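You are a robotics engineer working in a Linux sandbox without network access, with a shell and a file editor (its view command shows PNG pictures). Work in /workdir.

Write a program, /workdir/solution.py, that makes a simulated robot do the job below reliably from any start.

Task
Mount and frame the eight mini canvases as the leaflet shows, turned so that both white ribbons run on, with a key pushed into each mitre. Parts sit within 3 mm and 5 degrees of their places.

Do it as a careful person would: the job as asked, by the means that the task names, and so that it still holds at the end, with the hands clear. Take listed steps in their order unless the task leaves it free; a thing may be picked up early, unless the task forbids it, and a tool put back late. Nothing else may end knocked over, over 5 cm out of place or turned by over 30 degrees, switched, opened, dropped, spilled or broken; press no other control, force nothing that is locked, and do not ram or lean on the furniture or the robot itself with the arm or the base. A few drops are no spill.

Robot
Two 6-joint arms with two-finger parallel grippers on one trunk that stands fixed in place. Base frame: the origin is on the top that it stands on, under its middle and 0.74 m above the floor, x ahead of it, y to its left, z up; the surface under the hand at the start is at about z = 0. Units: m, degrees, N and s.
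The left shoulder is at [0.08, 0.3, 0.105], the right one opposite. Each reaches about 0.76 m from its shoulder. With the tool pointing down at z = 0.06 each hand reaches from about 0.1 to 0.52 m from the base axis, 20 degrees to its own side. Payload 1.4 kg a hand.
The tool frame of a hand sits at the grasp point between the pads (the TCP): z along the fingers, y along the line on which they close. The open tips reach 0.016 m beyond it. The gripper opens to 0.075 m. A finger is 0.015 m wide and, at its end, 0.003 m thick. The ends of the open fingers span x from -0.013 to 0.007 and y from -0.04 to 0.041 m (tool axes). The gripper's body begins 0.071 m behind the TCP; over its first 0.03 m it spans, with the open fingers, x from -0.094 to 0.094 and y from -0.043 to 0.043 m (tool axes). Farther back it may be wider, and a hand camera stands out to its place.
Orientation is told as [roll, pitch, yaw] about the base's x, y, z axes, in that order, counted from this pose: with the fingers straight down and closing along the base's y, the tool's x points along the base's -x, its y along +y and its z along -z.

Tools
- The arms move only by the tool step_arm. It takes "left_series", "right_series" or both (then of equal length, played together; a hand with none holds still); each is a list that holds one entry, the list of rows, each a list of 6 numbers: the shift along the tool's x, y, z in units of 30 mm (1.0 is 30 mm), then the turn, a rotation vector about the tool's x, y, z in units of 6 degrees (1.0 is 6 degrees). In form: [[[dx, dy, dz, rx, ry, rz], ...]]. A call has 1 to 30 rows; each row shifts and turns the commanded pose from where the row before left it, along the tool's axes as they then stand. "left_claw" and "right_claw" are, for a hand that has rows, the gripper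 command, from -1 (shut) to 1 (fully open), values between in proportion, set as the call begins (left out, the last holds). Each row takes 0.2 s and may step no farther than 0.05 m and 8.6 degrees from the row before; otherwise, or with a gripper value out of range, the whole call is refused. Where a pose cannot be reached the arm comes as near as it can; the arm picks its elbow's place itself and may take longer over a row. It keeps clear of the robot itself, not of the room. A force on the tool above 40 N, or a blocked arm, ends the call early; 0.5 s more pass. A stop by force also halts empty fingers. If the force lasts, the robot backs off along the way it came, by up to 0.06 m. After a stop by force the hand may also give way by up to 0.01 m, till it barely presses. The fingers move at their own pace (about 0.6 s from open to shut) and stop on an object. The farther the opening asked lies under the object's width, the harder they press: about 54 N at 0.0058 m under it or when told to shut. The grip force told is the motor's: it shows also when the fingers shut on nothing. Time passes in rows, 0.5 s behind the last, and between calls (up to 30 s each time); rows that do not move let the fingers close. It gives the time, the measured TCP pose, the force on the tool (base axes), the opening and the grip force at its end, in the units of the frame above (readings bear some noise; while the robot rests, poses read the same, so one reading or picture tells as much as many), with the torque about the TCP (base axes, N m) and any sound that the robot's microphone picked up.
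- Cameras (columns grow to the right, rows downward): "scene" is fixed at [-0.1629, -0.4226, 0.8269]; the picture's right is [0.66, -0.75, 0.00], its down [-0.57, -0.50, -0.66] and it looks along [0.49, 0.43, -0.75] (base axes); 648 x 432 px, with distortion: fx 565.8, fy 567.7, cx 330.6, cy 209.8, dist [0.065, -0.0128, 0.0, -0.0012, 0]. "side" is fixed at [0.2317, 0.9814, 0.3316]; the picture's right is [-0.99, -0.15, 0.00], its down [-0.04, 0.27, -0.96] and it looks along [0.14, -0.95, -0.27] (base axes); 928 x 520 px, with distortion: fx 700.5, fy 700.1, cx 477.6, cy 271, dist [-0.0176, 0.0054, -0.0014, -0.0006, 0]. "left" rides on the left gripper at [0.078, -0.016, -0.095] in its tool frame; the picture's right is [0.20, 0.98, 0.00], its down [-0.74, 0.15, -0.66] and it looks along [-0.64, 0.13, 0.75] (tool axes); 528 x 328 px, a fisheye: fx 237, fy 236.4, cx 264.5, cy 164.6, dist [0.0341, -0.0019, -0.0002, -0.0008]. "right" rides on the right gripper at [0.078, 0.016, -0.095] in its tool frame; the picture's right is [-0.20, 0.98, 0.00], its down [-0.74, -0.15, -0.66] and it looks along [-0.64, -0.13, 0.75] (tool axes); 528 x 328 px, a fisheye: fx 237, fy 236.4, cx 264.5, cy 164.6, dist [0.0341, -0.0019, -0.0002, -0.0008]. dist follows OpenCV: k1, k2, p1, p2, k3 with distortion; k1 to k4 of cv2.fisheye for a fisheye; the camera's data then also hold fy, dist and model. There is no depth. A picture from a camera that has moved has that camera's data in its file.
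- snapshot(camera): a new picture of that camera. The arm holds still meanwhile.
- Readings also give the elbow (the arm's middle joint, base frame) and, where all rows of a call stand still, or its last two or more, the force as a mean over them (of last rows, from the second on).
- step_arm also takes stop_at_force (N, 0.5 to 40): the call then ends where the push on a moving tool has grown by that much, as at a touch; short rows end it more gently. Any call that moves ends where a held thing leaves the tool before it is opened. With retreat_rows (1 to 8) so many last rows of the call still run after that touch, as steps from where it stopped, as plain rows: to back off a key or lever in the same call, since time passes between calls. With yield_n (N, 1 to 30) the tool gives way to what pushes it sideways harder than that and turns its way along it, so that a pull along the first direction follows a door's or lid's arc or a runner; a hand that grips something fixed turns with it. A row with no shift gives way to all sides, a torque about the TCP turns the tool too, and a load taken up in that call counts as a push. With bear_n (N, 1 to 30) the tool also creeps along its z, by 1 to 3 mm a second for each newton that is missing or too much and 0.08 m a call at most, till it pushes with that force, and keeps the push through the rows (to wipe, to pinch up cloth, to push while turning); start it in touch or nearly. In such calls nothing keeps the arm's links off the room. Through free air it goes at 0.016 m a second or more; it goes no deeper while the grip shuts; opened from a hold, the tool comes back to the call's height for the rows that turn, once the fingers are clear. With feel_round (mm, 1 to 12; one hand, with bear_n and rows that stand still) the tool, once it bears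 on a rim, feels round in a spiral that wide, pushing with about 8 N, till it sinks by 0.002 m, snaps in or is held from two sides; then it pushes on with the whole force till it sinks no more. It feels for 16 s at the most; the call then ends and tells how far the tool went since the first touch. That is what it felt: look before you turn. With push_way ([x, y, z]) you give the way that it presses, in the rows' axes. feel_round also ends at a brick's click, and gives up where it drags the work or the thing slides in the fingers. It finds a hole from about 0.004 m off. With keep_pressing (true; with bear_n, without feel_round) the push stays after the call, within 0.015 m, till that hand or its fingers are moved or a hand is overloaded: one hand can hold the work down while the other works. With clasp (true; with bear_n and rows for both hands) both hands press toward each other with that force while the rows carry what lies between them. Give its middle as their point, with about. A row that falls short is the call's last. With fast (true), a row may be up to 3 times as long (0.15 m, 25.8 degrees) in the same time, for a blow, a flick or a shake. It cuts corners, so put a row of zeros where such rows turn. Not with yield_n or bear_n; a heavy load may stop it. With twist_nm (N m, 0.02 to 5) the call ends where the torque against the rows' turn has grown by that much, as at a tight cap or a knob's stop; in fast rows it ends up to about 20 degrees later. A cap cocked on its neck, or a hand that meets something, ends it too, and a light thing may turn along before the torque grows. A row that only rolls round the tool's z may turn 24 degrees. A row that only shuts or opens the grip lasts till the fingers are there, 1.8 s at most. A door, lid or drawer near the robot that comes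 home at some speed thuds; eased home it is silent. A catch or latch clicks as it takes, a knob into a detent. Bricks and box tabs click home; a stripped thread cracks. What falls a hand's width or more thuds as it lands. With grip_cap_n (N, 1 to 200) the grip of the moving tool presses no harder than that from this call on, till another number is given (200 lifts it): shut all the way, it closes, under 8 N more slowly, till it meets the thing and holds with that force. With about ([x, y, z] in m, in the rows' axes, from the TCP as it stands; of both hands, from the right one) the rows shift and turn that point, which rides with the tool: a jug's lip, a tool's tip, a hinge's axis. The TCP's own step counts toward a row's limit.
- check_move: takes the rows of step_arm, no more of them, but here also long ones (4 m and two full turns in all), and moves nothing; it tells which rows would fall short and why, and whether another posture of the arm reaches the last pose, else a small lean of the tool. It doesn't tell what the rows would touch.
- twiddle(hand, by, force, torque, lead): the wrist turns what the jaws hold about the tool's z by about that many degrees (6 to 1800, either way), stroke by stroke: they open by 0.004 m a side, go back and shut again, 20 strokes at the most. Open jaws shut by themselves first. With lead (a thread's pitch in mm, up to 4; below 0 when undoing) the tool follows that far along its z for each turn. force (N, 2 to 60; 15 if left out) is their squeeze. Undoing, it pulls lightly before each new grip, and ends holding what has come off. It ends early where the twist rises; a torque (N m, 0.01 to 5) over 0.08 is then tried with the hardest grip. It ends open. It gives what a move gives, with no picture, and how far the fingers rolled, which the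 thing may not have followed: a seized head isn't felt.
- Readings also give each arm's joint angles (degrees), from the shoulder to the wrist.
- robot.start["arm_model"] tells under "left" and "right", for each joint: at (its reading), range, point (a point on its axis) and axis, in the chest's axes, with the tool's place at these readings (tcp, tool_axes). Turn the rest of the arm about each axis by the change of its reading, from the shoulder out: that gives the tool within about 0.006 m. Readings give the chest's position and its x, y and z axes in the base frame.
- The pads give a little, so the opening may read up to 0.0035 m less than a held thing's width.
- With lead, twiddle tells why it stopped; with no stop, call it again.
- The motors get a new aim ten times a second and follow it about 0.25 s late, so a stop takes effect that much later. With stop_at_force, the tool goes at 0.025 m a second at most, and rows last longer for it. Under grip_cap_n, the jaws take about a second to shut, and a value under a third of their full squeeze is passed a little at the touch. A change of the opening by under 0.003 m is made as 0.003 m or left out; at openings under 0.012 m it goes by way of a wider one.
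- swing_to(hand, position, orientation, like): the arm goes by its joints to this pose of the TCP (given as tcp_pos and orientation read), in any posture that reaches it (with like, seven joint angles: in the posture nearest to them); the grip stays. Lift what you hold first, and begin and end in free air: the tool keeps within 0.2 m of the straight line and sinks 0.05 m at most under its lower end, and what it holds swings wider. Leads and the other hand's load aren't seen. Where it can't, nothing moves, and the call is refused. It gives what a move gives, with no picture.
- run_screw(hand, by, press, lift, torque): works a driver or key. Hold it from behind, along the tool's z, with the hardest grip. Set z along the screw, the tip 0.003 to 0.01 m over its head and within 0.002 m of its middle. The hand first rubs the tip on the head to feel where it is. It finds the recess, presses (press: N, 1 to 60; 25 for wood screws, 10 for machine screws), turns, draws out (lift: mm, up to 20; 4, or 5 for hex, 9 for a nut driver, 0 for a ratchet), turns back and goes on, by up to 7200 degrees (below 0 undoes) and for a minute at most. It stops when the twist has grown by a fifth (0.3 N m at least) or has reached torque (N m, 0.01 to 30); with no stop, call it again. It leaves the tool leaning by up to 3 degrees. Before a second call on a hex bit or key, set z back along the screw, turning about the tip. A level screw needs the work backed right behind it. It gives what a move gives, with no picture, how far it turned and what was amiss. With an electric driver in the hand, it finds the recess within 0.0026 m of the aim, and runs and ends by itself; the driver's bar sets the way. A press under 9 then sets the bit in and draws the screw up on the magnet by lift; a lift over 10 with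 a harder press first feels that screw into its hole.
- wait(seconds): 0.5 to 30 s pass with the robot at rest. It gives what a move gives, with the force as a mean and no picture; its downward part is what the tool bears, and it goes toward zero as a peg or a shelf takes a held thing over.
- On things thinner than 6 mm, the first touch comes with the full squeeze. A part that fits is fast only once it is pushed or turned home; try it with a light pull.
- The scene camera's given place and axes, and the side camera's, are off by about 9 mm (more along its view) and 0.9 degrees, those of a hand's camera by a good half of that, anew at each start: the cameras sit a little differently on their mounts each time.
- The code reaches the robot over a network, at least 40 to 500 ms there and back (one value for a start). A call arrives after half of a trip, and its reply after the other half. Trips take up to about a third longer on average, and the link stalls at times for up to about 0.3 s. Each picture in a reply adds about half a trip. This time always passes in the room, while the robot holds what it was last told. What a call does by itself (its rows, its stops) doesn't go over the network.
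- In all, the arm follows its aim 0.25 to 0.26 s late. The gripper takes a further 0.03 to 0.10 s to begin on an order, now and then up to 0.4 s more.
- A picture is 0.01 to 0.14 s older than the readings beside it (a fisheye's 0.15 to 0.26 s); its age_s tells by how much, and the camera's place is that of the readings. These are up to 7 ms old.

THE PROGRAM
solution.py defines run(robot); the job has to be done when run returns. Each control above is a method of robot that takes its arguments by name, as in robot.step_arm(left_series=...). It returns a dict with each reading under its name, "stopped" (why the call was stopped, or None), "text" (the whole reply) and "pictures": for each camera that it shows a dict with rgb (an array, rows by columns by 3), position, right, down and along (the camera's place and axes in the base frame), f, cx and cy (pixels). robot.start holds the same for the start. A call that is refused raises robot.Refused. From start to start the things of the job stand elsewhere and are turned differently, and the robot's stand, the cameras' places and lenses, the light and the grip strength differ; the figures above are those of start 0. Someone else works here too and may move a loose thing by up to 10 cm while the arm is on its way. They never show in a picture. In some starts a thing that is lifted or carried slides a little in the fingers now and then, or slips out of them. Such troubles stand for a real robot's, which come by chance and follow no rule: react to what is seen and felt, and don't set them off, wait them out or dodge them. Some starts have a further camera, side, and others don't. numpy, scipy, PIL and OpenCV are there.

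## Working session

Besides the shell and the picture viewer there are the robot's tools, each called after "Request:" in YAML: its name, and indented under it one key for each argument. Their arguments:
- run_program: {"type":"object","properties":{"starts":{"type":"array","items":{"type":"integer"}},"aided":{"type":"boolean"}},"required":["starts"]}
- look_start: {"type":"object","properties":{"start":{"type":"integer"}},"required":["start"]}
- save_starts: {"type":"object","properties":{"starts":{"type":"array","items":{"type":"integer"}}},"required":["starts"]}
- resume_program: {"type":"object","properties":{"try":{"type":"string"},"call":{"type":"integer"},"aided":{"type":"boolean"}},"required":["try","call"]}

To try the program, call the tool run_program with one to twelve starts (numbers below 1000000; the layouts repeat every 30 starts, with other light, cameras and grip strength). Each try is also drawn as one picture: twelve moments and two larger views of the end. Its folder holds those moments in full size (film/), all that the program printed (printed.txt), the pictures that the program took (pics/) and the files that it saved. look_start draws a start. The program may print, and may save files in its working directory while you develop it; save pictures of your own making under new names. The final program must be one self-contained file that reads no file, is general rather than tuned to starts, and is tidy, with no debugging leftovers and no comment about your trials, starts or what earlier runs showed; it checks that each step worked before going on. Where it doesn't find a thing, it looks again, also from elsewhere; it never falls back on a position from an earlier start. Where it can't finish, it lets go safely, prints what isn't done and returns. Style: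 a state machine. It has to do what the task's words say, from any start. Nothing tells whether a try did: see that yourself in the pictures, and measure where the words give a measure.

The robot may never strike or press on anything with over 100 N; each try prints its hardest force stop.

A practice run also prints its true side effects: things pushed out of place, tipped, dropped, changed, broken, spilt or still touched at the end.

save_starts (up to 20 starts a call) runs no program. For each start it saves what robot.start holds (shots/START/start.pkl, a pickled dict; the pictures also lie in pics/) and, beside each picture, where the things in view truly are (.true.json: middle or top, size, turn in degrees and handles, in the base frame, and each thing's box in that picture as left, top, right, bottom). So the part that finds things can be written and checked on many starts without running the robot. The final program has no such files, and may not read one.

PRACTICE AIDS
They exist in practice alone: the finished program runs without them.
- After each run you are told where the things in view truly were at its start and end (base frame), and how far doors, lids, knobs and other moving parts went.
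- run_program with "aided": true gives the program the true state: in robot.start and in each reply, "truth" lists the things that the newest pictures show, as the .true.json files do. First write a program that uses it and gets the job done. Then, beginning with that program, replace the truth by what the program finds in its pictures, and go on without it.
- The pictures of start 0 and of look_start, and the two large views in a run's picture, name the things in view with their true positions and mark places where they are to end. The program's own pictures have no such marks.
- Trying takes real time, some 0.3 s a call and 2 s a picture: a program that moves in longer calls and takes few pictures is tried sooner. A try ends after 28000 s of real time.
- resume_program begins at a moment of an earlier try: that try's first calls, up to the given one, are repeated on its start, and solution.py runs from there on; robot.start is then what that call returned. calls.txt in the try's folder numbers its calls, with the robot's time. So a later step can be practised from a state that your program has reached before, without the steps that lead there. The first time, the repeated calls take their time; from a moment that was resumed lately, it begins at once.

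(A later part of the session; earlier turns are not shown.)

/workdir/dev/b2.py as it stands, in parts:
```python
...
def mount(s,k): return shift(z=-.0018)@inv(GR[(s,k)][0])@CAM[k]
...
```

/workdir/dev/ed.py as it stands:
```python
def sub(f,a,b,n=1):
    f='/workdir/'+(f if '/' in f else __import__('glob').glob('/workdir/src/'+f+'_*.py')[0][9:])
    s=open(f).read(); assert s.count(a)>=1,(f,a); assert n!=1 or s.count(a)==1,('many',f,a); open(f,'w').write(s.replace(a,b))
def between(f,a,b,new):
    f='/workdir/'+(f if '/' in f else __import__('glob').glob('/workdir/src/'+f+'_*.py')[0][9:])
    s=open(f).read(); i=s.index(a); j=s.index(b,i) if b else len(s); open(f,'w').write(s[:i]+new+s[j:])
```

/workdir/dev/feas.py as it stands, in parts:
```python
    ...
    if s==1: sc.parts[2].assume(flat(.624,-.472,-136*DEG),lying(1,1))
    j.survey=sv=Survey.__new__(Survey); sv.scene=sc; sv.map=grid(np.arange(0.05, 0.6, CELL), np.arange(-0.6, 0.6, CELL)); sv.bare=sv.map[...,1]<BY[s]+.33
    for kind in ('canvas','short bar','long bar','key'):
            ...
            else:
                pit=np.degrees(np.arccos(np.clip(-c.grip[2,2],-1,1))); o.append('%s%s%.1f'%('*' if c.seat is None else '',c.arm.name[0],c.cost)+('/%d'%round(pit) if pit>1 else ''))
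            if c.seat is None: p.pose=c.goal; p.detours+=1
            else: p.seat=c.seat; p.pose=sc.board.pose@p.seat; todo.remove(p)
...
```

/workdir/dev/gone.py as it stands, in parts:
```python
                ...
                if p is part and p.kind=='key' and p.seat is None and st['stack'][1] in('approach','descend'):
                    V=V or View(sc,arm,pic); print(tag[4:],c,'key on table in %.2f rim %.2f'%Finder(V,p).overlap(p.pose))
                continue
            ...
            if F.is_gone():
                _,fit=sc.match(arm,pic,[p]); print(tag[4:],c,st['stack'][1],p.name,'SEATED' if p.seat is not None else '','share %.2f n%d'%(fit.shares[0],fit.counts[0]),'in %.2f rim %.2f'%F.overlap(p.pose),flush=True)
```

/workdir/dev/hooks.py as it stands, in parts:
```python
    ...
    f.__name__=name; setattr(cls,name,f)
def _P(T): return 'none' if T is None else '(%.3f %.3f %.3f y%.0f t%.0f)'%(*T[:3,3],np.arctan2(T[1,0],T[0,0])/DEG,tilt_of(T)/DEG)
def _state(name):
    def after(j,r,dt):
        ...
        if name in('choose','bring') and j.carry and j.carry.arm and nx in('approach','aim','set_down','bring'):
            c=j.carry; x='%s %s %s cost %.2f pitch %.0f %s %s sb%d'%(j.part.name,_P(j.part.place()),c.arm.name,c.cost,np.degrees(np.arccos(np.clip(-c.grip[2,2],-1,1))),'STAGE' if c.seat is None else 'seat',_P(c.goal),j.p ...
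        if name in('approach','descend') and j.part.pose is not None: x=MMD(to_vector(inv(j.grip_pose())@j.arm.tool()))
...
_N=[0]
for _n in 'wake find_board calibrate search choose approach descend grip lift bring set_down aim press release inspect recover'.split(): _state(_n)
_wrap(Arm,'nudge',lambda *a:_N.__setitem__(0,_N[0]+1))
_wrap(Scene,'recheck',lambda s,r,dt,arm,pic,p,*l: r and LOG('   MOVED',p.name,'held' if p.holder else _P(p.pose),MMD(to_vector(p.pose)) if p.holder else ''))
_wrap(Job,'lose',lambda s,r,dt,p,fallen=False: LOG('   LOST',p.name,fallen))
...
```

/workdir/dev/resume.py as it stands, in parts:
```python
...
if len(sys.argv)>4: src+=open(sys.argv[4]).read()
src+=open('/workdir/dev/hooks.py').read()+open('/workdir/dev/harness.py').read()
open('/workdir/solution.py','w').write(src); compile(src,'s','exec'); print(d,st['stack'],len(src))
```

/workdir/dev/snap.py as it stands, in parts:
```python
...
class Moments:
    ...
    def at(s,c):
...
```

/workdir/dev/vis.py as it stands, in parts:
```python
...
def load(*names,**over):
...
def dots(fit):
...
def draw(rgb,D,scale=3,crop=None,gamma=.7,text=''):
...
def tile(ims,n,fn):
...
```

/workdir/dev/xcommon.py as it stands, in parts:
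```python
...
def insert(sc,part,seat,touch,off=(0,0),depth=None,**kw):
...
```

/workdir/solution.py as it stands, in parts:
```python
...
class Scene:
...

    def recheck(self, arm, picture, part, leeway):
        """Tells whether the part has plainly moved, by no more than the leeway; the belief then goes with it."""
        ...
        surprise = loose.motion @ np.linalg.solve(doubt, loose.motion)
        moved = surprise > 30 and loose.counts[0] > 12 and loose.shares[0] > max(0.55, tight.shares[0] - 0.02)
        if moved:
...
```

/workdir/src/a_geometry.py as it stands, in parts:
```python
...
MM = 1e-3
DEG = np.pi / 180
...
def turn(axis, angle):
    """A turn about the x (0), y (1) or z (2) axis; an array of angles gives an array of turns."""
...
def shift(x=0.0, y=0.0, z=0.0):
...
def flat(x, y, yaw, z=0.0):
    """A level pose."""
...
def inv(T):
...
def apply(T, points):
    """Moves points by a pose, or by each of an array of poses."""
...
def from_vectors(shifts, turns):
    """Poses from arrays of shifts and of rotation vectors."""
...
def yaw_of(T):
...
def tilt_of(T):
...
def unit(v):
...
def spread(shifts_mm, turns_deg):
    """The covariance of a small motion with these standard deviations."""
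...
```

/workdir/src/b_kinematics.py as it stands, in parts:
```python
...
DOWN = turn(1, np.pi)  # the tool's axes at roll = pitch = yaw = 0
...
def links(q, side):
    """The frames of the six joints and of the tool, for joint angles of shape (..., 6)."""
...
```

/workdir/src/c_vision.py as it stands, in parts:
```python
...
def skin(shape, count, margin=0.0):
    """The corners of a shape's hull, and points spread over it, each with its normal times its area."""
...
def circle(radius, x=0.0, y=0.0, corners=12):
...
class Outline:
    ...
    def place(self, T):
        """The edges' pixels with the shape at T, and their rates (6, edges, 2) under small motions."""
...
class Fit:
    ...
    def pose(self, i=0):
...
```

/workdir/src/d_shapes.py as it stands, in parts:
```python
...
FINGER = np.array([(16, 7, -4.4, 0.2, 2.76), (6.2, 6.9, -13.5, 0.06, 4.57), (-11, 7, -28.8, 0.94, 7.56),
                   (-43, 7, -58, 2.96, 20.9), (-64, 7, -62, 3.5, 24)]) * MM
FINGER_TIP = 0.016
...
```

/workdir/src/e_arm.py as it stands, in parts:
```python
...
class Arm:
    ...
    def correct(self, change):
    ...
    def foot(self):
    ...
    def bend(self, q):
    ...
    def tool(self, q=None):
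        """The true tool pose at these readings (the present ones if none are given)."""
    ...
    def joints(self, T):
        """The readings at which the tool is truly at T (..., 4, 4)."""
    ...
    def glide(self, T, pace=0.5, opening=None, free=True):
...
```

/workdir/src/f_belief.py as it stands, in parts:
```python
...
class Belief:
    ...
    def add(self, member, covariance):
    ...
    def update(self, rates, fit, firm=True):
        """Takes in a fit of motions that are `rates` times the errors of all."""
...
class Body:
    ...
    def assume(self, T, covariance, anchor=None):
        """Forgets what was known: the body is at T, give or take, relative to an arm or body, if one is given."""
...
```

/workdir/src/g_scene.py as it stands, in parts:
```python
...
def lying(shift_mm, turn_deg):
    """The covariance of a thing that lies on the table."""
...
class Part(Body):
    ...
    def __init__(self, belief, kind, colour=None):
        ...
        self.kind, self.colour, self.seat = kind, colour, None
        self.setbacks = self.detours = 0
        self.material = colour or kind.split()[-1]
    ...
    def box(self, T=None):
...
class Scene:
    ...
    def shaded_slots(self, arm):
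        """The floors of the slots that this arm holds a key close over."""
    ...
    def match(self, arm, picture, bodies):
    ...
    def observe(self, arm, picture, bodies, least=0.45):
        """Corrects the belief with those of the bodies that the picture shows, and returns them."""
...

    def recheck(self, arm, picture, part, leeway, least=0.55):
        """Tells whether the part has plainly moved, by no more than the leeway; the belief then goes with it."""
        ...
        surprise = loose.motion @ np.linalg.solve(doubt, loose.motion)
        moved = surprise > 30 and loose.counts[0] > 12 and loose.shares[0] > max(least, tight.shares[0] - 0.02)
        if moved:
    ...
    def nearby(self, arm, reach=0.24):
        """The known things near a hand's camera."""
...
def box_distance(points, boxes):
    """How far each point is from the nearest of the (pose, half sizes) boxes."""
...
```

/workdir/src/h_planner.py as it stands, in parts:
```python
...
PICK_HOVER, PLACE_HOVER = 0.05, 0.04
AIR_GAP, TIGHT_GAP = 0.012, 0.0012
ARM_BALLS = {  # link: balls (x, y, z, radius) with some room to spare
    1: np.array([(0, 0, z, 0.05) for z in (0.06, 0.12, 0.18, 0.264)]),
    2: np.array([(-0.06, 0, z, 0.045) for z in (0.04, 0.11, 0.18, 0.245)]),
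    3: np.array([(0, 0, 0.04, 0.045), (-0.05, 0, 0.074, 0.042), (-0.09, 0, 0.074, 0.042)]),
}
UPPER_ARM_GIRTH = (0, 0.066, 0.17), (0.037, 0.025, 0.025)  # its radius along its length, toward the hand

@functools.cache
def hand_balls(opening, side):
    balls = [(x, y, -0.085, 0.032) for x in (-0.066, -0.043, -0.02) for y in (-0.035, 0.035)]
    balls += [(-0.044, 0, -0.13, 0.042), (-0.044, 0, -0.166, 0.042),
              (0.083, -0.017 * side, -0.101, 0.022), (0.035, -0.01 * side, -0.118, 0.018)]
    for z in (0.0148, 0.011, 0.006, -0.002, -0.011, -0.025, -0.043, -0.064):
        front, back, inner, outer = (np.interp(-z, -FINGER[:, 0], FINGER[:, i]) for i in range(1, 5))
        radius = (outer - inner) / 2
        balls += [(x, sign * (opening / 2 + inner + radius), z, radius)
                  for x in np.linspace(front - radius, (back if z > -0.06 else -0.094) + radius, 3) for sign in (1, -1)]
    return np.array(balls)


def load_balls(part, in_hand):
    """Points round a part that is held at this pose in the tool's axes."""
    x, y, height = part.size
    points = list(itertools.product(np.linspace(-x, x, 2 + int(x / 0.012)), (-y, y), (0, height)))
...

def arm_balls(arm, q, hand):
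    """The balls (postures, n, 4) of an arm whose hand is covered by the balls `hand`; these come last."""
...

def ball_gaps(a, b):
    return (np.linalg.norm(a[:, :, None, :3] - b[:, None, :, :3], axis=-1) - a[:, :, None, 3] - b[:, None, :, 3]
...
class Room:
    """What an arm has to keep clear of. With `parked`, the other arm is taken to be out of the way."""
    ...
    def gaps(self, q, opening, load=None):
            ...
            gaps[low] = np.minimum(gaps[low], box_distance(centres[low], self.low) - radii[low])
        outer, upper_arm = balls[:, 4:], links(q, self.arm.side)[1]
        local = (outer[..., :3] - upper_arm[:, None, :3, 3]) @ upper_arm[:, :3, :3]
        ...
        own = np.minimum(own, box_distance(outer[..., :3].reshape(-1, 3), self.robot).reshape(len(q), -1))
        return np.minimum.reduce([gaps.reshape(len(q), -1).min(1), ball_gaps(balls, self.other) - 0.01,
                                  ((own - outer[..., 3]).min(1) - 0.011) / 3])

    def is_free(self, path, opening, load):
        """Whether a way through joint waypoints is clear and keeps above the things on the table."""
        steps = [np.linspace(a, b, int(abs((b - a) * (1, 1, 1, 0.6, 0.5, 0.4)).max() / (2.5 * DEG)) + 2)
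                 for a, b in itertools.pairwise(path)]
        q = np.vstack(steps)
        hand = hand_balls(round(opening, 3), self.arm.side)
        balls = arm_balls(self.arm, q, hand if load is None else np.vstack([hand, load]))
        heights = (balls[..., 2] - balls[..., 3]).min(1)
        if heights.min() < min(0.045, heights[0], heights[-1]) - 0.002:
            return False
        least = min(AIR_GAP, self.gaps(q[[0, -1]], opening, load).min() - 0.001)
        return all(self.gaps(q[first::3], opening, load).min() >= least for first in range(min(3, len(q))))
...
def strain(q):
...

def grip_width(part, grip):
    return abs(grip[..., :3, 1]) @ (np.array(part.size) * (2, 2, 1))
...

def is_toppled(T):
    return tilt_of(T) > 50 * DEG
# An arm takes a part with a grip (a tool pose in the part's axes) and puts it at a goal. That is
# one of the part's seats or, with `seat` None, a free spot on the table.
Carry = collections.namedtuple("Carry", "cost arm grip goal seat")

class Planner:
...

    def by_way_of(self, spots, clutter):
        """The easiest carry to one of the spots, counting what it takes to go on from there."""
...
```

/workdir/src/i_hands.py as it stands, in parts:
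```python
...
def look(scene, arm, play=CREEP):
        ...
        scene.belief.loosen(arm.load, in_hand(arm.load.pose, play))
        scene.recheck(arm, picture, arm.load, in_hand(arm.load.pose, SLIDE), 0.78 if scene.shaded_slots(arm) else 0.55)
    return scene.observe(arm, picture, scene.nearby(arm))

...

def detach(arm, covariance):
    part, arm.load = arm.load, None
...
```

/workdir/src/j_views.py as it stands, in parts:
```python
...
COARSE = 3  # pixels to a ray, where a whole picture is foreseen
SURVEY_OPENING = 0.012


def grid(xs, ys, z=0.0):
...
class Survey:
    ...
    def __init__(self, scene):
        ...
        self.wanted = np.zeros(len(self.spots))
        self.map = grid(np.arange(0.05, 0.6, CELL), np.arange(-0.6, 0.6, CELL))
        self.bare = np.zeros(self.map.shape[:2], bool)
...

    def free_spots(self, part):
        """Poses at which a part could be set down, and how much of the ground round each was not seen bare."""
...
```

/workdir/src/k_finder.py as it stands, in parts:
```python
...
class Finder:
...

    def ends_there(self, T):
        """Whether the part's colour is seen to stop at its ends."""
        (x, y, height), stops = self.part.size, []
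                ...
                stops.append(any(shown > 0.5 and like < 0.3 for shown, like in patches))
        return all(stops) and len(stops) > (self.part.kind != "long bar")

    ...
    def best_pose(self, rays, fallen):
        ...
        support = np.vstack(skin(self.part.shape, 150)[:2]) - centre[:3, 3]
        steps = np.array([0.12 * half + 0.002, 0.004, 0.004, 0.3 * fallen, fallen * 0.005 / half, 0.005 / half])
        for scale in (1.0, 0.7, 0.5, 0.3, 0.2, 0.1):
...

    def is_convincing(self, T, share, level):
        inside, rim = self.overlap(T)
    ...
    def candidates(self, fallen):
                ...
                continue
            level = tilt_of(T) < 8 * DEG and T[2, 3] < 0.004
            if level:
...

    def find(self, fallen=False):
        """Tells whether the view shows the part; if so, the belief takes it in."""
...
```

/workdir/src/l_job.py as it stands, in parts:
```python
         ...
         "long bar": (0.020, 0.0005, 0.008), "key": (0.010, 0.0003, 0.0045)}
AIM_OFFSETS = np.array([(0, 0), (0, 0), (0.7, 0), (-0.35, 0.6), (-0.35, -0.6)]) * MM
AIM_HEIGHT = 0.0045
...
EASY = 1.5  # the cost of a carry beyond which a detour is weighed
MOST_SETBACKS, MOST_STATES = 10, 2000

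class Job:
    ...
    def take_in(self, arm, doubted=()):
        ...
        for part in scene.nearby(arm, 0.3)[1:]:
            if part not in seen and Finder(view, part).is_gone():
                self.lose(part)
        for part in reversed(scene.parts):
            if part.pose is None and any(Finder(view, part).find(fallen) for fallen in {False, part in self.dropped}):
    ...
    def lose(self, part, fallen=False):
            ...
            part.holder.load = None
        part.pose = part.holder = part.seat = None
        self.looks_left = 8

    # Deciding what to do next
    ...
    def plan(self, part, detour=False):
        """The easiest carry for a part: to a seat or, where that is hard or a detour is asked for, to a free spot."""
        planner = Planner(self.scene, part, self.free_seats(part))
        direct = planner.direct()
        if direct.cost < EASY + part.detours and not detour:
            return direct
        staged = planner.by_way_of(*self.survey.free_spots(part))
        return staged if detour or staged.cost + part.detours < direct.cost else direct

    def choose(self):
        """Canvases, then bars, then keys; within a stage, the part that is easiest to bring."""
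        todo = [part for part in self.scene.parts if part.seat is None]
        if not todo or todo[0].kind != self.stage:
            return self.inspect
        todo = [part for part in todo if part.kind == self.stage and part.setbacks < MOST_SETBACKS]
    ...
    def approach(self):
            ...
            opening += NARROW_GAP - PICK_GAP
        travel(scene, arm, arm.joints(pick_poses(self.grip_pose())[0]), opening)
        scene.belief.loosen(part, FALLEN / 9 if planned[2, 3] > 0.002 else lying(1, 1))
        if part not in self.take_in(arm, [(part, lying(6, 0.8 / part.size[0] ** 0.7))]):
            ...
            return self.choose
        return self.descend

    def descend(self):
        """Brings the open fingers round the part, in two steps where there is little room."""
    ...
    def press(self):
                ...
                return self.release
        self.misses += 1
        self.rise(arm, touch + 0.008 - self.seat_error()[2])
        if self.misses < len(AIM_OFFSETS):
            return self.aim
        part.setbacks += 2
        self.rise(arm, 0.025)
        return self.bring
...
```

View /workdir/v/a.png

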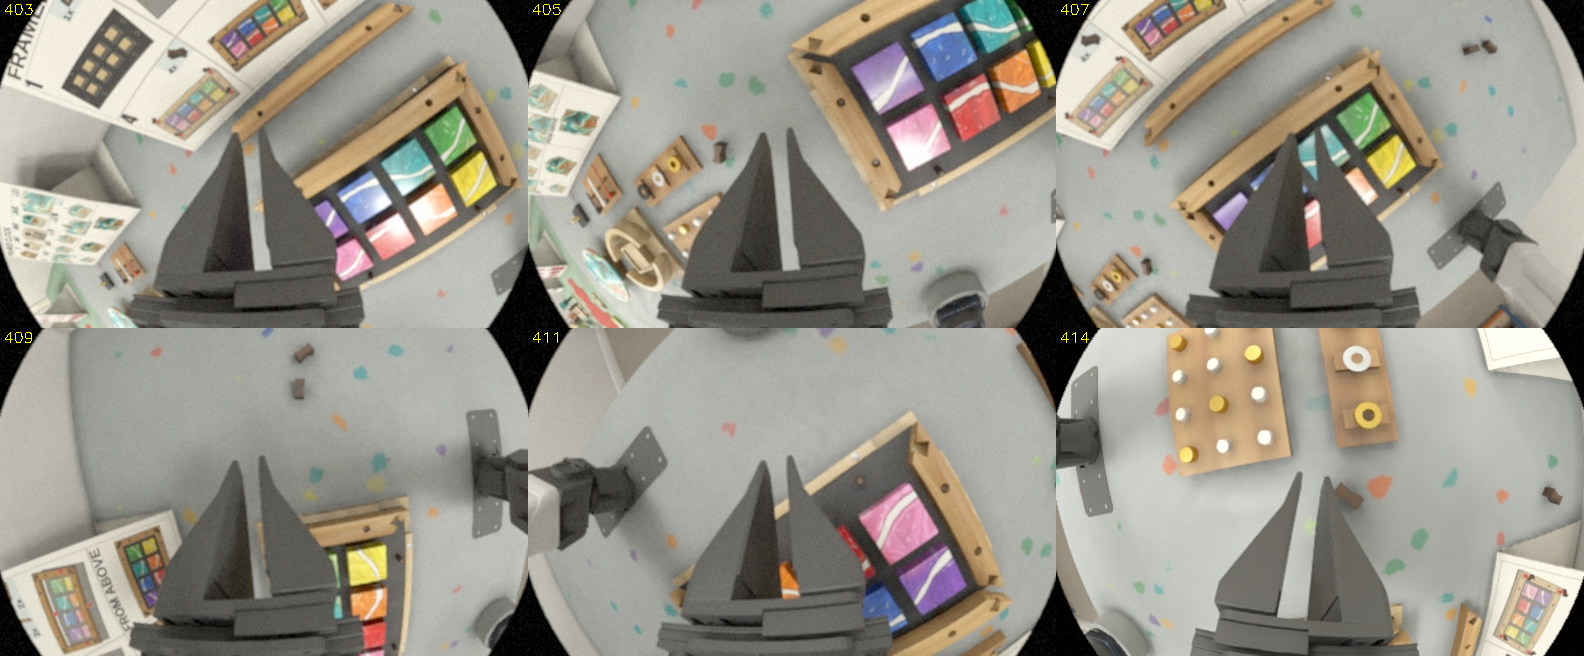

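```bash
cd /workdir/dev && export OMP_NUM_THREADS=1 OPENBLAS_NUM_THREADS=1 && cp -r ../src /tmp/src_bak1 && cat > /tmp/e.py <<'E'
import sys; sys.path.insert(0,'/workdir/dev')
from ed import *
# no slide check over a slot
sub('g','''    def recheck(self, arm, picture, part, leeway, least=0.55):''','''    def recheck(self, arm, picture, part, leeway):''')
sub('g','loose.shares[0] > max(least, tight.shares[0] - 0.02)','loose.shares[0] > max(0.55, tight.shares[0] - 0.02)')
sub('i','''        scene.recheck(arm, picture, arm.load, in_hand(arm.load.pose, SLIDE), 0.78 if scene.shaded_slots(arm) else 0.55)
''','''    if arm.load and not scene.shaded_slots(arm):  # a slot's rim is easily taken for the key's edge
        scene.recheck(arm, picture, arm.load, in_hand(arm.load.pose, SLIDE))
''')
# touch
sub('i','''def detach(arm, covariance):''','''def correct_distance(arm, higher):
    """A touch has shown the held part to be higher than believed. Pictures leave only its distance that unsure."""
    sight = unit(apply(inv(arm.load.pose), arm.mount[:3, 3]))
    rate = arm.load.place()[2, :3] @ sight
    arm.load.correct(np.r_[sight * np.clip(higher, -0.002, 0.002) * rate / (rate ** 2 + 0.25), 0, 0, 0])


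def detach(arm, covariance):''')
sub('l','AIM_OFFSETS = np.array([(0, 0), (0, 0), (0.7, 0), (-0.35, 0.6), (-0.35, -0.6)]) * MM','AIM_OFFSETS = np.array([(0, 0), (0, 0), (0, 0.7), (0, -0.7), (0.6, 0), (-0.6, 0)]) * MM')
sub('l','''        self.misses += 1
        self.rise(arm, touch + 0.008 - self.seat_error()[2])
        if self.misses < len(AIM_OFFSETS):
            return self.aim
        part.setbacks += 2
''','''        if part.kind == "key" and not self.misses and self.seat_error()[2] > entered:
            correct_distance(arm, touch - 0.6 * MM - self.seat_error()[2])
        self.misses += 1
        self.rise(arm, touch + 0.008 - self.seat_error()[2])
        if self.misses % 3:
            return self.aim
        part.setbacks += 1
''')
# seated parts are not given up at once
sub('g','self.setbacks = self.detours = 0','self.setbacks = self.detours = self.absences = 0')
sub('l','''            if part not in seen and Finder(view, part).is_gone():
                self.lose(part)
''','''            part.absences = 0 if part in seen else part.absences + Finder(view, part).is_gone()
            if part.absences > (0 if part.seat is None else 2):
                self.lose(part)
''')
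sub('l','''        part.pose = part.holder = part.seat = None
''','''        part.pose = part.holder = part.seat = None
        part.absences = 0
''')
# the controller's own idea of the robot
between('h','def arm_balls(arm, q, hand):','def ball_gaps','''def placed_balls(frames, hand):
    """The balls (postures, n, 4) of an arm whose hand is covered by the balls `hand`; these come last."""
    placed = []
    for link, balls in [*ARM_BALLS.items(), (6, hand)]:
        centres = apply(frames[link], balls[:, :3])
        placed.append(np.concatenate([centres, np.broadcast_to(balls[:, 3:], (len(centres), len(balls), 1))], -1))
    return np.concatenate(placed, 1)


def arm_balls(arm, q, hand):
    return placed_balls([arm.foot() @ T for T in links(q + arm.bend(q), arm.side)[:6]] + [arm.tool(q)], hand)


''')
between('h','        outer, upper_arm = balls[:, 4:]','    def is_free','''        return np.minimum.reduce([gaps.reshape(len(q), -1).min(1), ball_gaps(balls, self.other) - 0.01,
                                  self.own_gaps(q, hand) / 3])

    def own_gaps(self, q, hand):
        """How far the forearm and the hand are from where the controller, going by its readings, would stop them."""
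        frames = links(q, self.arm.side)
        balls = placed_balls(frames, hand)[:, 4:]
        local = (balls[..., :3] - frames[1][:, None, :3, 3]) @ frames[1][:, :3, :3]
        along = np.clip(local[..., 2], 0, 0.17)
        upper_arm = np.linalg.norm(local - along[..., None] * (0, 0, 1), axis=-1) - np.interp(along, *UPPER_ARM_GIRTH)
        body = box_distance(balls[..., :3].reshape(-1, 3), self.robot).reshape(len(q), -1)
        return (np.minimum(upper_arm - 0.009, body - 0.016) - balls[..., 3]).min(1)

''')
# dragging
sub('h','''def grip_width(part, grip):''','''@functools.cache
def touches(size):
    """Poses of a shut hand whose fingertips bear on a part's top (part's axes), and what speaks against each."""
    tips = np.array([(FINGER[0, i], sign * FINGER[0, 4], FINGER_TIP) for i in (1, 2) for sign in (1, -1)])
    spots = np.unique(np.array([(0, 0), (1, 0), (-1, 0), (0, 1), (0, -1)]) * np.clip(np.array(size[:2]) - 0.012, 0, 0.03), axis=0)
    poses, costs = [], []
    for yaw, pitch, lean in itertools.product(range(0, 360, 15), range(-45, 46, 15), range(-52, 53, 13)):
        T = turn(2, yaw * DEG) @ DOWN @ turn(1, pitch * DEG) @ turn(0, lean * DEG)
        corners = apply(T, tips)
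        lowest = corners[corners[:, 2] < corners[:, 2].min() + MM].mean(0)
        poses += [pose((*spot, size[2]) - lowest) @ T for spot in spots]
        costs += [(pitch ** 2 + lean ** 2) / 40 ** 2 + 0.5 * spot.any() for spot in spots]
    return np.array(poses), np.array(costs)


def grip_width(part, grip):''')
sub('h','''# one of the part's seats or, with `seat` None, a free spot on the table.
Carry = collections.namedtuple("Carry", "cost arm grip goal seat")''','''# one of the part's seats or, with `seat` None, a free spot on the table, to which it may also be dragged.
Carry = collections.namedtuple("Carry", "cost arm grip goal seat dragged", defaults=(None, False))''')
sub('h','''    def by_way_of(self, spots, clutter):''','''    def hardship(self, poses):
        """How hard the part would be to take at each of the poses."""
        return np.min([(self.grip_costs + self.costs(arm, poses, self.grips, True)).min(1) for arm in self.rooms], 0)

    def drag(self, spots, clutter):
        """The easiest way to drag the part to one of the spots where it is easier to take; None if there is none."""
        start, (poses, costs) = self.part.pose, touches(self.part.size)
        hardships = self.hardship(np.array([start, *spots]))
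        totals = np.minimum(hardships[1:], 6 + 10 * np.linalg.norm(spots[:, :2, 3] - (0.3, 0), axis=1)) + clutter
        for goal in spots[np.argsort(totals)[:min(4, (totals < hardships[0] - 0.3).sum())]]:
            tools = np.concatenate([pick_poses(start @ poses), place_poses(goal @ poses)], 1)
            q = np.array([arm.joints(tools) for arm in self.rooms])
            efforts = costs + strain(q).max(-1)
            for index in np.argsort(efforts, axis=None)[:min(400, np.isfinite(efforts).sum())]:
                side, i = np.unravel_index(index, efforts.shape)
                arm = list(self.rooms)[side]
                if self.rooms[arm].gaps(q[side, i], 0).min() > 2 * TIGHT_GAP:
                    return Carry(efforts[side, i], arm, poses[i], goal, dragged=True)
        return None

    def by_way_of(self, spots, clutter):''')
between('j','    def free_spots(self, part):',None,'''    def free_among(self, part, poses, margin):
        """Those of the poses at which the part would be clear of all, and how much of the ground was not seen bare."""
        ground = grid(*(np.linspace(-half, half, int(half / 0.006) + 2) for half in np.add(part.size[:2], margin)))
        ground = apply(poses, ground.reshape(-1, 3)) + (0, 0, 0.002)
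        cells = np.clip((ground - self.map[0, 0])[..., :2] / CELL + 0.5, 0, np.array(self.bare.shape) - 1).astype(int)
        under = box_distance(ground.reshape(-1, 3), [part.box()]).reshape(len(poses), -1) < 0.015
        clutter = 1 - (self.bare[cells[..., 0], cells[..., 1]] | under).mean(1)
        room = Room(self.scene, self.scene.arms[0], [part])
        free = [i for i in np.flatnonzero(clutter < 0.2)[:900]
                if box_distance(ground[i], room.low + room.tall + room.robot).min() > 0][:350]
        return poses[free], 10 * clutter[free]

    def spots_beside(self, part):
        return self.free_among(part, np.array([shift(*way) @ part.pose for way in circle(DRAG_LENGTH)]), 0.005)

    def free_spots(self, part):
        """Poses at which a part could be set down. One that has toppled is set down so that it tips upright."""
        chance, n = np.random.default_rng(0), 6000
        poses, clutter = self.free_among(part, from_vectors(chance.uniform((0.08, -0.55, 0), (0.55, 0.55, 0), (n, 3)),
                                                            chance.uniform(-np.pi, np.pi, (n, 1)) * (0, 0, 1)), 0.018)
        if is_toppled(DOWN @ part.pose if part.holder else part.pose):
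            tilts = turn(0, chance.choice((-20, 20, 160, 200), len(poses)) * DEG)
            poses = resting(poses @ tilts @ shift(z=-part.size[2] / 2), skin(part.shape, 150)[0], [])
        return poses, clutter
''')
sub('j','''SURVEY_OPENING = 0.012
''','''SURVEY_OPENING = 0.012
DRAG_LENGTH = 0.04
''')
sub('j','self.map = grid(np.arange(0.05, 0.6, CELL), np.arange(-0.6, 0.6, CELL))','self.map = grid(np.arange(-0.05, 0.75, CELL), np.arange(-0.9, 0.9, CELL))')
sub('l','''        """The easiest carry for a part: to a seat or, where that is hard or a detour is asked for, to a free spot."""
        planner = Planner(self.scene, part, self.free_seats(part))
        direct = planner.direct()
        if direct.cost < EASY + part.detours and not detour:
            return direct
''','''        """The easiest carry for a part: to a seat or, where that is hard or a detour is asked for, to a free spot.

        A part that is hard to take where it lies is dragged off first.
        """
        planner = Planner(self.scene, part, self.free_seats(part))
        direct = planner.direct()
        if direct.cost < EASY + part.detours and not detour:
            return direct
        if not part.holder and lies_flat(part.pose) and planner.hardship(part.pose[None]) * (2 + part.setbacks) > 2 * HARD:
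            drag = planner.drag(*self.survey.spots_beside(part))
            if drag:
                return drag
''')
sub('l','''MOST_SETBACKS, MOST''','''HARD = 3.0  # the cost of a grip beyond which the part is rather dragged
MOST_SETBACKS, MOST''')
sub('h','''def is_toppled(T):''','''def lies_flat(T):
    """Whether a part at this pose lies on the table itself."""
    return tilt_of(T) < 8 * DEG and T[2, 3] < 0.004


def is_toppled(T):''')
sub('k','level = tilt_of(T) < 8 * DEG and T[2, 3] < 0.004','level = lies_flat(T)')
sub('l','''        travel(scene, arm, arm.joints(pick_poses(self.grip_pose())[0]), opening)
''','''        if self.carry.dragged:
            opening = 0
        travel(scene, arm, arm.joints(pick_poses(self.grip_pose())[0]), opening)
''')
sub('l','''        return self.descend

''','''        return self.drag if self.carry.dragged else self.descend

    def drag(self):
        """Draws the part along the table with the shut fingertips on its top; then it has to be found again."""
        arm, part, carry = self.arm, self.part, self.carry
        arm.glide(shift(z=0.008) @ self.grip_pose(), 0.4)
        look(self.scene, arm)
        for T in (part.pose, carry.goal):
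            arm.glide(shift(z=-0.003 - 0.5 * MM * part.setbacks) @ T @ carry.grip, 0.2, free=False)
        self.rise(arm, PLACE_HOVER)
        part.pose = carry.goal
        part.setbacks += 1
        self.lose(part)
        self.take_in(arm)
        return self.search

''')
# fallen parts
sub('k','''    def ends_there(self, T):
        """Whether the part's colour is seen to stop at its ends."""''','''    def ends_there(self, T, least):
        """Whether the part's colour is seen to stop at so many of its ends, and to go on at none."""''')
sub('k','''all(stops) and len(stops) > (self.part.kind != "long bar")''','''all(stops) and len(stops) >= least''')
between('k','    def is_convincing','    def find(','''    def is_convincing(self, T, share, level, in_sight):
        inside, rim = self.overlap(T)
        ends = in_sight * (1 if self.part.kind == "long bar" else 2)
        if self.part.material == "bar" and not (inside > (0.88 if level else 0.75) and self.ends_there(T, ends)):
            return False
        if level and box_distance(apply(T, [(0, 0, 0.005)]), Room(self.scene, self.view.arm).low)[0] < 0:
            return False
        return inside > 0.55 and rim < (0.2 if self.part.kind == "key" else 0.35) and share > (0.7 if level else 0.55)

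    def candidates(self, fallen):
        """A fallen bar may lie among others, so that only its edges tell where it ends."""
        is_bar = self.part.material == "bar"
        for rays in self.blobs():
            T, covariance = self.best_pose(rays, fallen), FALLEN
            (inside, rim), in_sight, level = self.overlap(T), self.in_sight(T), lies_flat(T)
            if inside < 0.55 or rim > 0.45 or not (in_sight or fallen and is_bar):
                continue
            if level:
                T, covariance = flat(*T[:2, 3], yaw_of(T)), lying(3, 0.3 / self.part.size[0] ** 0.7)
            guesses = [T @ flat(slide, 0, flip) for flip in (0, np.pi)[:1 + is_bar]
                       for slide in ((0,) if in_sight else np.arange(-0.036, 0.04, 0.012))]
            T, share = max((self.fitted(guess, covariance) for guess in guesses), key=lambda fit: fit[1])
            angle = self.ribbon_turn(T) if self.part.colour else 0
            if angle is not None and self.is_convincing(T, share, level, in_sight):
                yield T @ turn(2, angle), covariance, share

''')
E
python /tmp/e.py; sed -i 's/lambda s,r,dt,arm,pic,p,\*l/lambda s,r,dt,arm,pic,p,l/; s/approach descend grip/approach drag descend grip/' hooks.py
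sed -i "s/'STAGE' if c.seat is None else 'seat'/'DRAG' if c.dragged else 'STAGE' if c.seat is None else 'seat'/" hooks.py
cat > ff.py <<'E'
"""ff.py tag first last [draw] : looks for the missing parts (as fallen) in a run's pictures"""
from snap import *
from vis import *
import time
g=load(); globals().update(g); M=Moments(g,sys.argv[1]); ims=[]
oc=Finder.is_convincing
def ic(s,T,share,level,ins):
    r=oc(s,T,share,level,ins); print('    cand',T[:3,3].round(3),'y%.0f t%.0f'%(np.arctan2(T[1,0],T[0,0])/DEG,tilt_of(T)/DEG),'share %.2f'%share,'in %.2f rim %.2f'%s.overlap(T),'level' if level else '','sight' if ins else '',r)
    if len(sys.argv)>4:
        s.part.assume(T,spread(.3,.3)); _,f=s.scene.match(s.view.arm,s.picture,[s.part]); s.part.pose=None; ims.append(draw(s.picture.rgb,dots(f),1.4,text='%d %.2f %s'%(c,share,r)))
    return r
Finder.is_convincing=ic
for c in M.S:
    if not int(sys.argv[2])<=c<=int(sys.argv[3]) or M.S[c]['stack'][0]!='take_in': continue
    sc,arm,pic,part,st=M.at(c); sc.observe(arm,pic,sc.nearby(arm,.3)); V=View(sc,arm,pic)
    for p in sc.parts:
        if p.pose is None and p is part:
            t=time.time(); r=Finder(V,p).find(True); print(c,p.name,r,'%.1fs'%(time.time()-t),flush=True)
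if ims: tile(ims[:6],2,'/workdir/v/a.png')
E
python ff.py 016_start13 400 430 d
```

```text
    cand [ 0.405 -0.126  0.034] y-93 t7 share 0.78 in 0.99 rim 0.40   False
401 long bar False 0.9s
    cand [ 0.397 -0.125  0.048] y-93 t63 share 0.35 in 0.99 rim 0.40   False
403 long bar False 0.9s
405 long bar False 0.2s
    cand [ 0.401 -0.126  0.032] y-93 t6 share 0.75 in 0.99 rim 0.39   False
407 long bar False 0.9s
409 long bar False 0.0s
    cand [0.435 0.001 0.019] y82 t44 share 0.47 in 0.63 rim 0.10   False
411 long bar False 0.6s
    cand [0.309 0.378 0.059] y92 t24 share 0.22 in 0.69 rim 0.41   False
414 long bar False 0.4s
    cand [ 0.407 -0.125  0.043] y91 t66 share 0.42 in 1.00 rim 0.26   False
417 long bar False 0.7s
```

```bash
cd /workdir/dev && export OMP_NUM_THREADS=1 OPENBLAS_NUM_THREADS=1 && cat > /tmp/e.py <<'E'
import sys; sys.path.insert(0,'/workdir/dev')
from ed import *
sub('k','''        if self.part.material == "bar" and not (inside > (0.88 if level else 0.75) and self.ends_there(T, ends)):
            return False
''','''        if self.part.material == "bar" and not (inside > (0.88 if level else 0.75) and self.ends_there(T, ends)):
            return False
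        if self.part.material == "bar" and not level and share > 0.68:
            return True
''')
sub('k','if inside < 0.55 or rim > 0.45 or not','if inside < 0.55 or rim > 0.6 or not')
sub('k','0.004, 0.004, 0.3 * fallen, fallen','0.004, 0.004, fallen * (0.12 if half > 0.05 else 0.3), fallen')
sub('/'.join(['dev','feas.py']),"sv.map=grid(np.arange(0.05, 0.6, CELL), np.arange(-0.6, 0.6, CELL))","sv.map=grid(np.arange(-0.05, 0.75, CELL), np.arange(-0.9, 0.9, CELL))")
sub('dev/feas.py',"('*' if c.seat is None else ''","('DRAG' if c.dragged else '*' if c.seat is None else ''")
sub('dev/feas.py',"if c.seat is None: p.pose=c.goal; p.detours+=1","if c.seat is None: p.pose=c.goal; p.detours+=not c.dragged; p.setbacks+=c.dragged")
sub('dev/feas.py',"sv.bare=sv.map[...,1]<BY[s]+.33","sv.bare=sv.map[...,1]<BY[s]+.6")
E
python /tmp/e.py; python ff.py 016_start13 400 430; (python feas.py $(seq 0 14) > /tmp/c1.txt 2>&1 & python feas.py $(seq 15 29) > /tmp/c2.txt 2>&1; wait; cat /tmp/c1.txt /tmp/c2.txt | sed -E 's/ [lr]0\.[0-9]( |$)/ ./g; s/ [lr]0\.[0-9]( |$)/ ./g; s/ \.[lr]0\.[0-9] / ../g')
```

```text
    cand [ 0.4   -0.126  0.031] y-93 t9 share 0.79 in 1.00 rim 0.39   True
401 long bar True 1.0s
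    cand [ 0.403 -0.126  0.033] y-93 t0 share 0.76 in 0.99 rim 0.38   True
403 long bar True 1.0s
    cand [0.381 0.367 0.   ] y106 t0 share 0.18 in 0.65 rim 0.59 level sight False
405 long bar False 0.3s
    cand [ 0.401 -0.126  0.032] y-93 t6 share 0.76 in 0.99 rim 0.39   True
407 long bar True 1.0s
409 long bar False 0.0s
    cand [0.442 0.052 0.036] y-104 t13 share 0.34 in 0.62 rim 0.20   False
411 long bar False 0.6s
    cand [ 0.283  0.353 -0.   ] y-63 t0 share 0.15 in 0.72 rim 0.58 level  False
414 long bar False 0.4s
    cand [ 0.404 -0.126  0.04 ] y-94 t2 share 0.90 in 0.99 rim 0.24   True
417 long bar True 0.8s
0 0.0748 ...l0.3 l0.4/10 r0.5/10 *r1.3/20 .*r1.0/20 .| l0.4/10 *r0.8 .| l0.3/10 l1.1/20 | ...*l1.5/10 .| 16s
1 -0.1252 ..r0.2/10 l0.6/20 l0.8/20 r1.2/28 *l0.8 .*r1.5/36 .| ..| .*r1.2/20 .| .r0.2/10 .*r2.1/32 .| 17s
2 -0.1252 .r0.4/10 r0.7/20 l1.2/20 *l1.6/36 .*r1.2/20 .*r0.8 .*l0.9/10 .| .*r0.8 .| .*r1.2/20 .| ...l0.4 | 18s
3 0.1748 ..r0.3/10 l0.3/10 l0.5/10 l1.3/20 *r1.0/10 .*l1.9/36 .| .r1.0/28 | ..| .l0.6/20 l0.7/20 *r0.8 .| 13s
4 0.0748 ..l0.2/10 r0.4/10 r0.6/10 r0.9/20 *r0.8 .*l1.1/20 .| ..| l0.7/10 l0.7/20 | ..*r1.1/20 .*r1.5/28 .| 13s
5 -0.3252 ...r0.2/10 r0.5/10 r1.1/28 *r1.0/20 .*r1.5/20 .| ..| .r0.3/10 | ...DRAGr0.7/26 *r1.1/10 .| 12s
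6 -0.0252 ...l0.2/10 l0.6/10 l1.0/10 l1.2/28 r1.3/10 | .*r1.2/20 .| r0.6/10 r1.3/28 | ..l0.1/10 l0.2/10 | 11s
7 -0.3252 ...r0.0 r0.9/20 *r1.1/20 .*l1.7/36 .DRAGr0.8/30 *r1.6/36 .| ..| .r1.1/10 | .r0.6/20 *r1.0/20 .DRAGr1.4/41 DRAGr1.0/39 DRAGr0.5/26 *r1.9/28 r0.6/10 | 14s
8 -0.1252 ...r0.2/10 r0.6/20 r0.7/20 l0.9/20 l1.1/28 | .r1.4/20 | r0.2/10 r0.8/20 | ...*l0.8 .| 8s
9 -0.0252 ..r0.1/10 l0.2/10 .l1.0/20 r1.2/28 *l0.8 .| ..| r0.3/10 *r1.4/28 .| ...l1.1/28 | 13s
10 -0.0252 ...l0.2/10 r0.2/10 l0.3/10 r0.6/20 r1.0 | ..| r0.7/20 r1.4/28 | ...r0.4/10 | 11s
11 -0.3252 ...r0.0 .r0.5/10 r0.6/20 *r1.4/36 .| .*r0.9 .| .r1.1/10 | r0.2/10 r0.8/20 r0.8/20 *r1.7/36 .| 11s
12 0.0248 ...l0.2/10 r1.2/28 *r1.2/20 r0.2/10 *l1.2/20 .*r0.8 .| ..| .*l1.6/28 l0.2/10 | ...l0.0 | 17s
13 -0.1252 ...r0.1 l0.8/20 *l0.9 .*l0.9/10 .*r0.9/10 .| ..| .*r1.1/10 .| ...*l1.9/48 .| 16s
14 -0.0252 ..l0.2/10 ..l1.4/28 *r1.0/20 .*r0.8 .| .r1.3/28 | r0.6/10 r1.4/28 | ..r0.6/20 r1.1/20 | 12s
15 -0.0252 .r0.1/10 r0.2/10 r0.7/20 l1.2/28 r1.3/20 *l0.9/10 .*l1.2/10 .| .*r0.8 .| r0.5/10 l1.4/28 | ...DRAGl1.6/46 *l1.6/36 .| 14s
16 0.0748 ...r0.4/10 l0.4/10 r0.9/20 *r1.0/20 .*l1.6/36 .| ..| l0.2/10 *l1.3/20 .| ..l0.3/10 DRAGl0.5/26 *l1.4/28 .| 13s
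17 -0.2252 ...r0.2/10 r0.3/10 r1.0/10 *l0.8 .*l1.0/20 .| ..| .r1.1/10 | .r0.1/10 r0.5/10 *r1.4/28 r0.2/10 | 13s
18 -0.2252 ...r0.0 r0.2/10 r1.5/28 *l1.4/36 .DRAGl1.7/48 DRAGl1.1/39 DRAGl0.5/26 *l1.2/20 .| ..| .r0.9/10 | r0.1/10 l0.3/10 r0.3/10 *r1.4/20 r0.1/10 | 14s
19 0.0248 .l0.2/10 r0.6/10 l0.8/20 r0.9/20 *r0.8 .*l0.8 .*l1.9/36 .| .*l0.9 .| r0.7/20 l1.4/28 | ...l0.6/20 | 13s
20 0.1748 ...l0.0 r0.4/10 *l1.7/36 .*r0.8 .*r0.8 .| .r0.2/10 | .l1.0/10 | ? l0.3/10 r0.5/20 *r1.1/20 .| 12s
21 0.0748 ..l0.2/10 l0.2/10 .r0.4/10 r0.4/10 *r0.9/10 .| ..| l0.2/10 l1.3/28 | ...r1.3/28 | 9s
22 -0.1252 ...r0.5/10 r0.5/20 r0.8/20 r1.1/28 *r1.8/20 .| .r0.2/10 | .r0.8/20 | ..l1.0/10 *l1.4/28 .| 10s
23 0.1248 ...r0.7/20 r0.8/20 r1.0/28 *r0.8 .*l1.0/10 .| ..| .l0.2/10 | ..l0.2/10 *l1.0/10 l0.1/10 | 14s
24 0.1748 ..l0.1/10 l0.2/10 l0.6/20 *r0.9/10 .*r0.9/10 .DRAGl2.2/46 DRAGl1.0/39 DRAGl0.6/26 *l1.5/28 l0.1/10 | .r0.2/10 | .l1.0/10 | ..l0.5/10 *r1.2/20 l0.2/10 | 13s
25 0.1748 ...l0.2/10 r0.3/10 *r0.8 .*l1.5 .*l1.4/36 .| .l0.2/10 | .l1.0/10 | l0.4/10 r0.5/20 l0.5/20 *r1.1/20 .| 15s
26 -0.1252 ...r0.2/10 .r0.6/20 *l1.0/20 .*l0.8 .| ..| .*r1.2/20 .| ..l1.1/20 *r1.1/20 .| 16s
27 0.0248 .r0.1/10 r0.2/10 r0.4/10 l1.1/28 r1.2/28 *r1.5/32 .*l1.0/10 .| ..| l0.4/10 r1.4/28 | ..l0.2/10 DRAGr0.9/26 DRAGr0.5/26 r1.1/20 | 14s
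28 -0.0252 ...l0.2/10 l0.2/10 *r0.8 .*l1.1/20 .*l1.6/36 .| ..| r0.4/10 *l1.4/28 .| .l0.5/20 r1.4/20 *l1.4/20 .| 16s
29 -0.3252 ...r0.0 .r0.6/20 r1.3/28 DRAGr2.0/52 *r2.0/48 .| ..| ..| .r0.3/10 *r1.6/36 .*r1.8/43 .| 11s
```

```bash
cd /workdir && ls && wc -l src/* && ls dev && cat dev/build.py
```

```text
dev
pics
runs
shots
solution.py
src
start0
truth_tab.py
v
   110 src/a_geometry.py
    76 src/b_kinematics.py
   366 src/c_vision.py
   146 src/d_shapes.py
   192 src/e_arm.py
    75 src/f_belief.py
   128 src/g_scene.py
   332 src/h_planner.py
   117 src/i_hands.py
   211 src/j_views.py
   187 src/k_finder.py
   454 src/l_job.py
  2394 total
b1.py
b2.py
b3.py
b4.py
ba.py
base0.py
base1.py
bf.py
boards.pkl
build.py
bundle.py
c1.py
cal.pkl
cal.py
calls.py
col.pkl
col.py
col2.py
conf.py
dep.py
dep2.py
det.py
e1.py
e2.py
e3.py
e4.py
e5.py
e6.py
ed.py
f1.py
fake.py
feas.py
ff.py
finger.pkl
fv.py
gone.py
harness.py
held.py
hooks.py
keyf.py
kin0.py
lag.npy
layouts.py
leaf.py
leaf2.py
leaf3.py
m.py
near.py
nud.py
ov.py
over.py
p1.py
p2.py
plot.py
poses.pkl
q1.py
q2.py
q3.py
q4.py
replay.py
resume.py
rough.py
sc.pkl
sc.py
sc2.py
sc3.py
sc4.py
sc5.py
scenes.py
scp.pkl
shots.py
sim.py
snap.py
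states.py
t1.py
t2.py
t3.py
t4.py
t5.py
t6.py
t7.py
t8.py
views.pkl
vis.py
why.py
x1.py
x2.py
x3.py
x4.py
x5.py
xcommon.py
y1.py
"""build.py [experiment.py] : solution.py = src + harness (+ experiment); build.py final : src only"""
import sys,glob,pickle,json
sys.path.insert(0,'/workdir/dev')
src=''.join(open(f).read().rstrip('\n')+'\n\n\n' for f in sorted(glob.glob('/workdir/src/*.py'))).rstrip('\n')+'\n'
if sys.argv[1:]!=['final']:
    if len(sys.argv)>1:
        from layouts import layout,BY
        tab={}
        for s in range(30):
            st=pickle.load(open(f'/workdir/shots/{s}/start.pkl','rb'))
            tab[tuple(st['pictures']['scene']['position'])]=(s,BY[s],[(t['name'].replace(' mini','').replace(' frame','').replace('bow-tie ',''),*t['centre'][:2],t['yaw']) for t in layout(s)])
        src+='\nTABLE='+repr(tab)+'\n'+open('/workdir/dev/xcommon.py').read()+open(sys.argv[1]).read()
    else: src+='\n_main=run\n'+open('/workdir/dev/hooks.py').read()
    src+=open('/workdir/dev/harness.py').read()
open('/workdir/solution.py','w').write(src); compile(src,'solution.py','exec')
```

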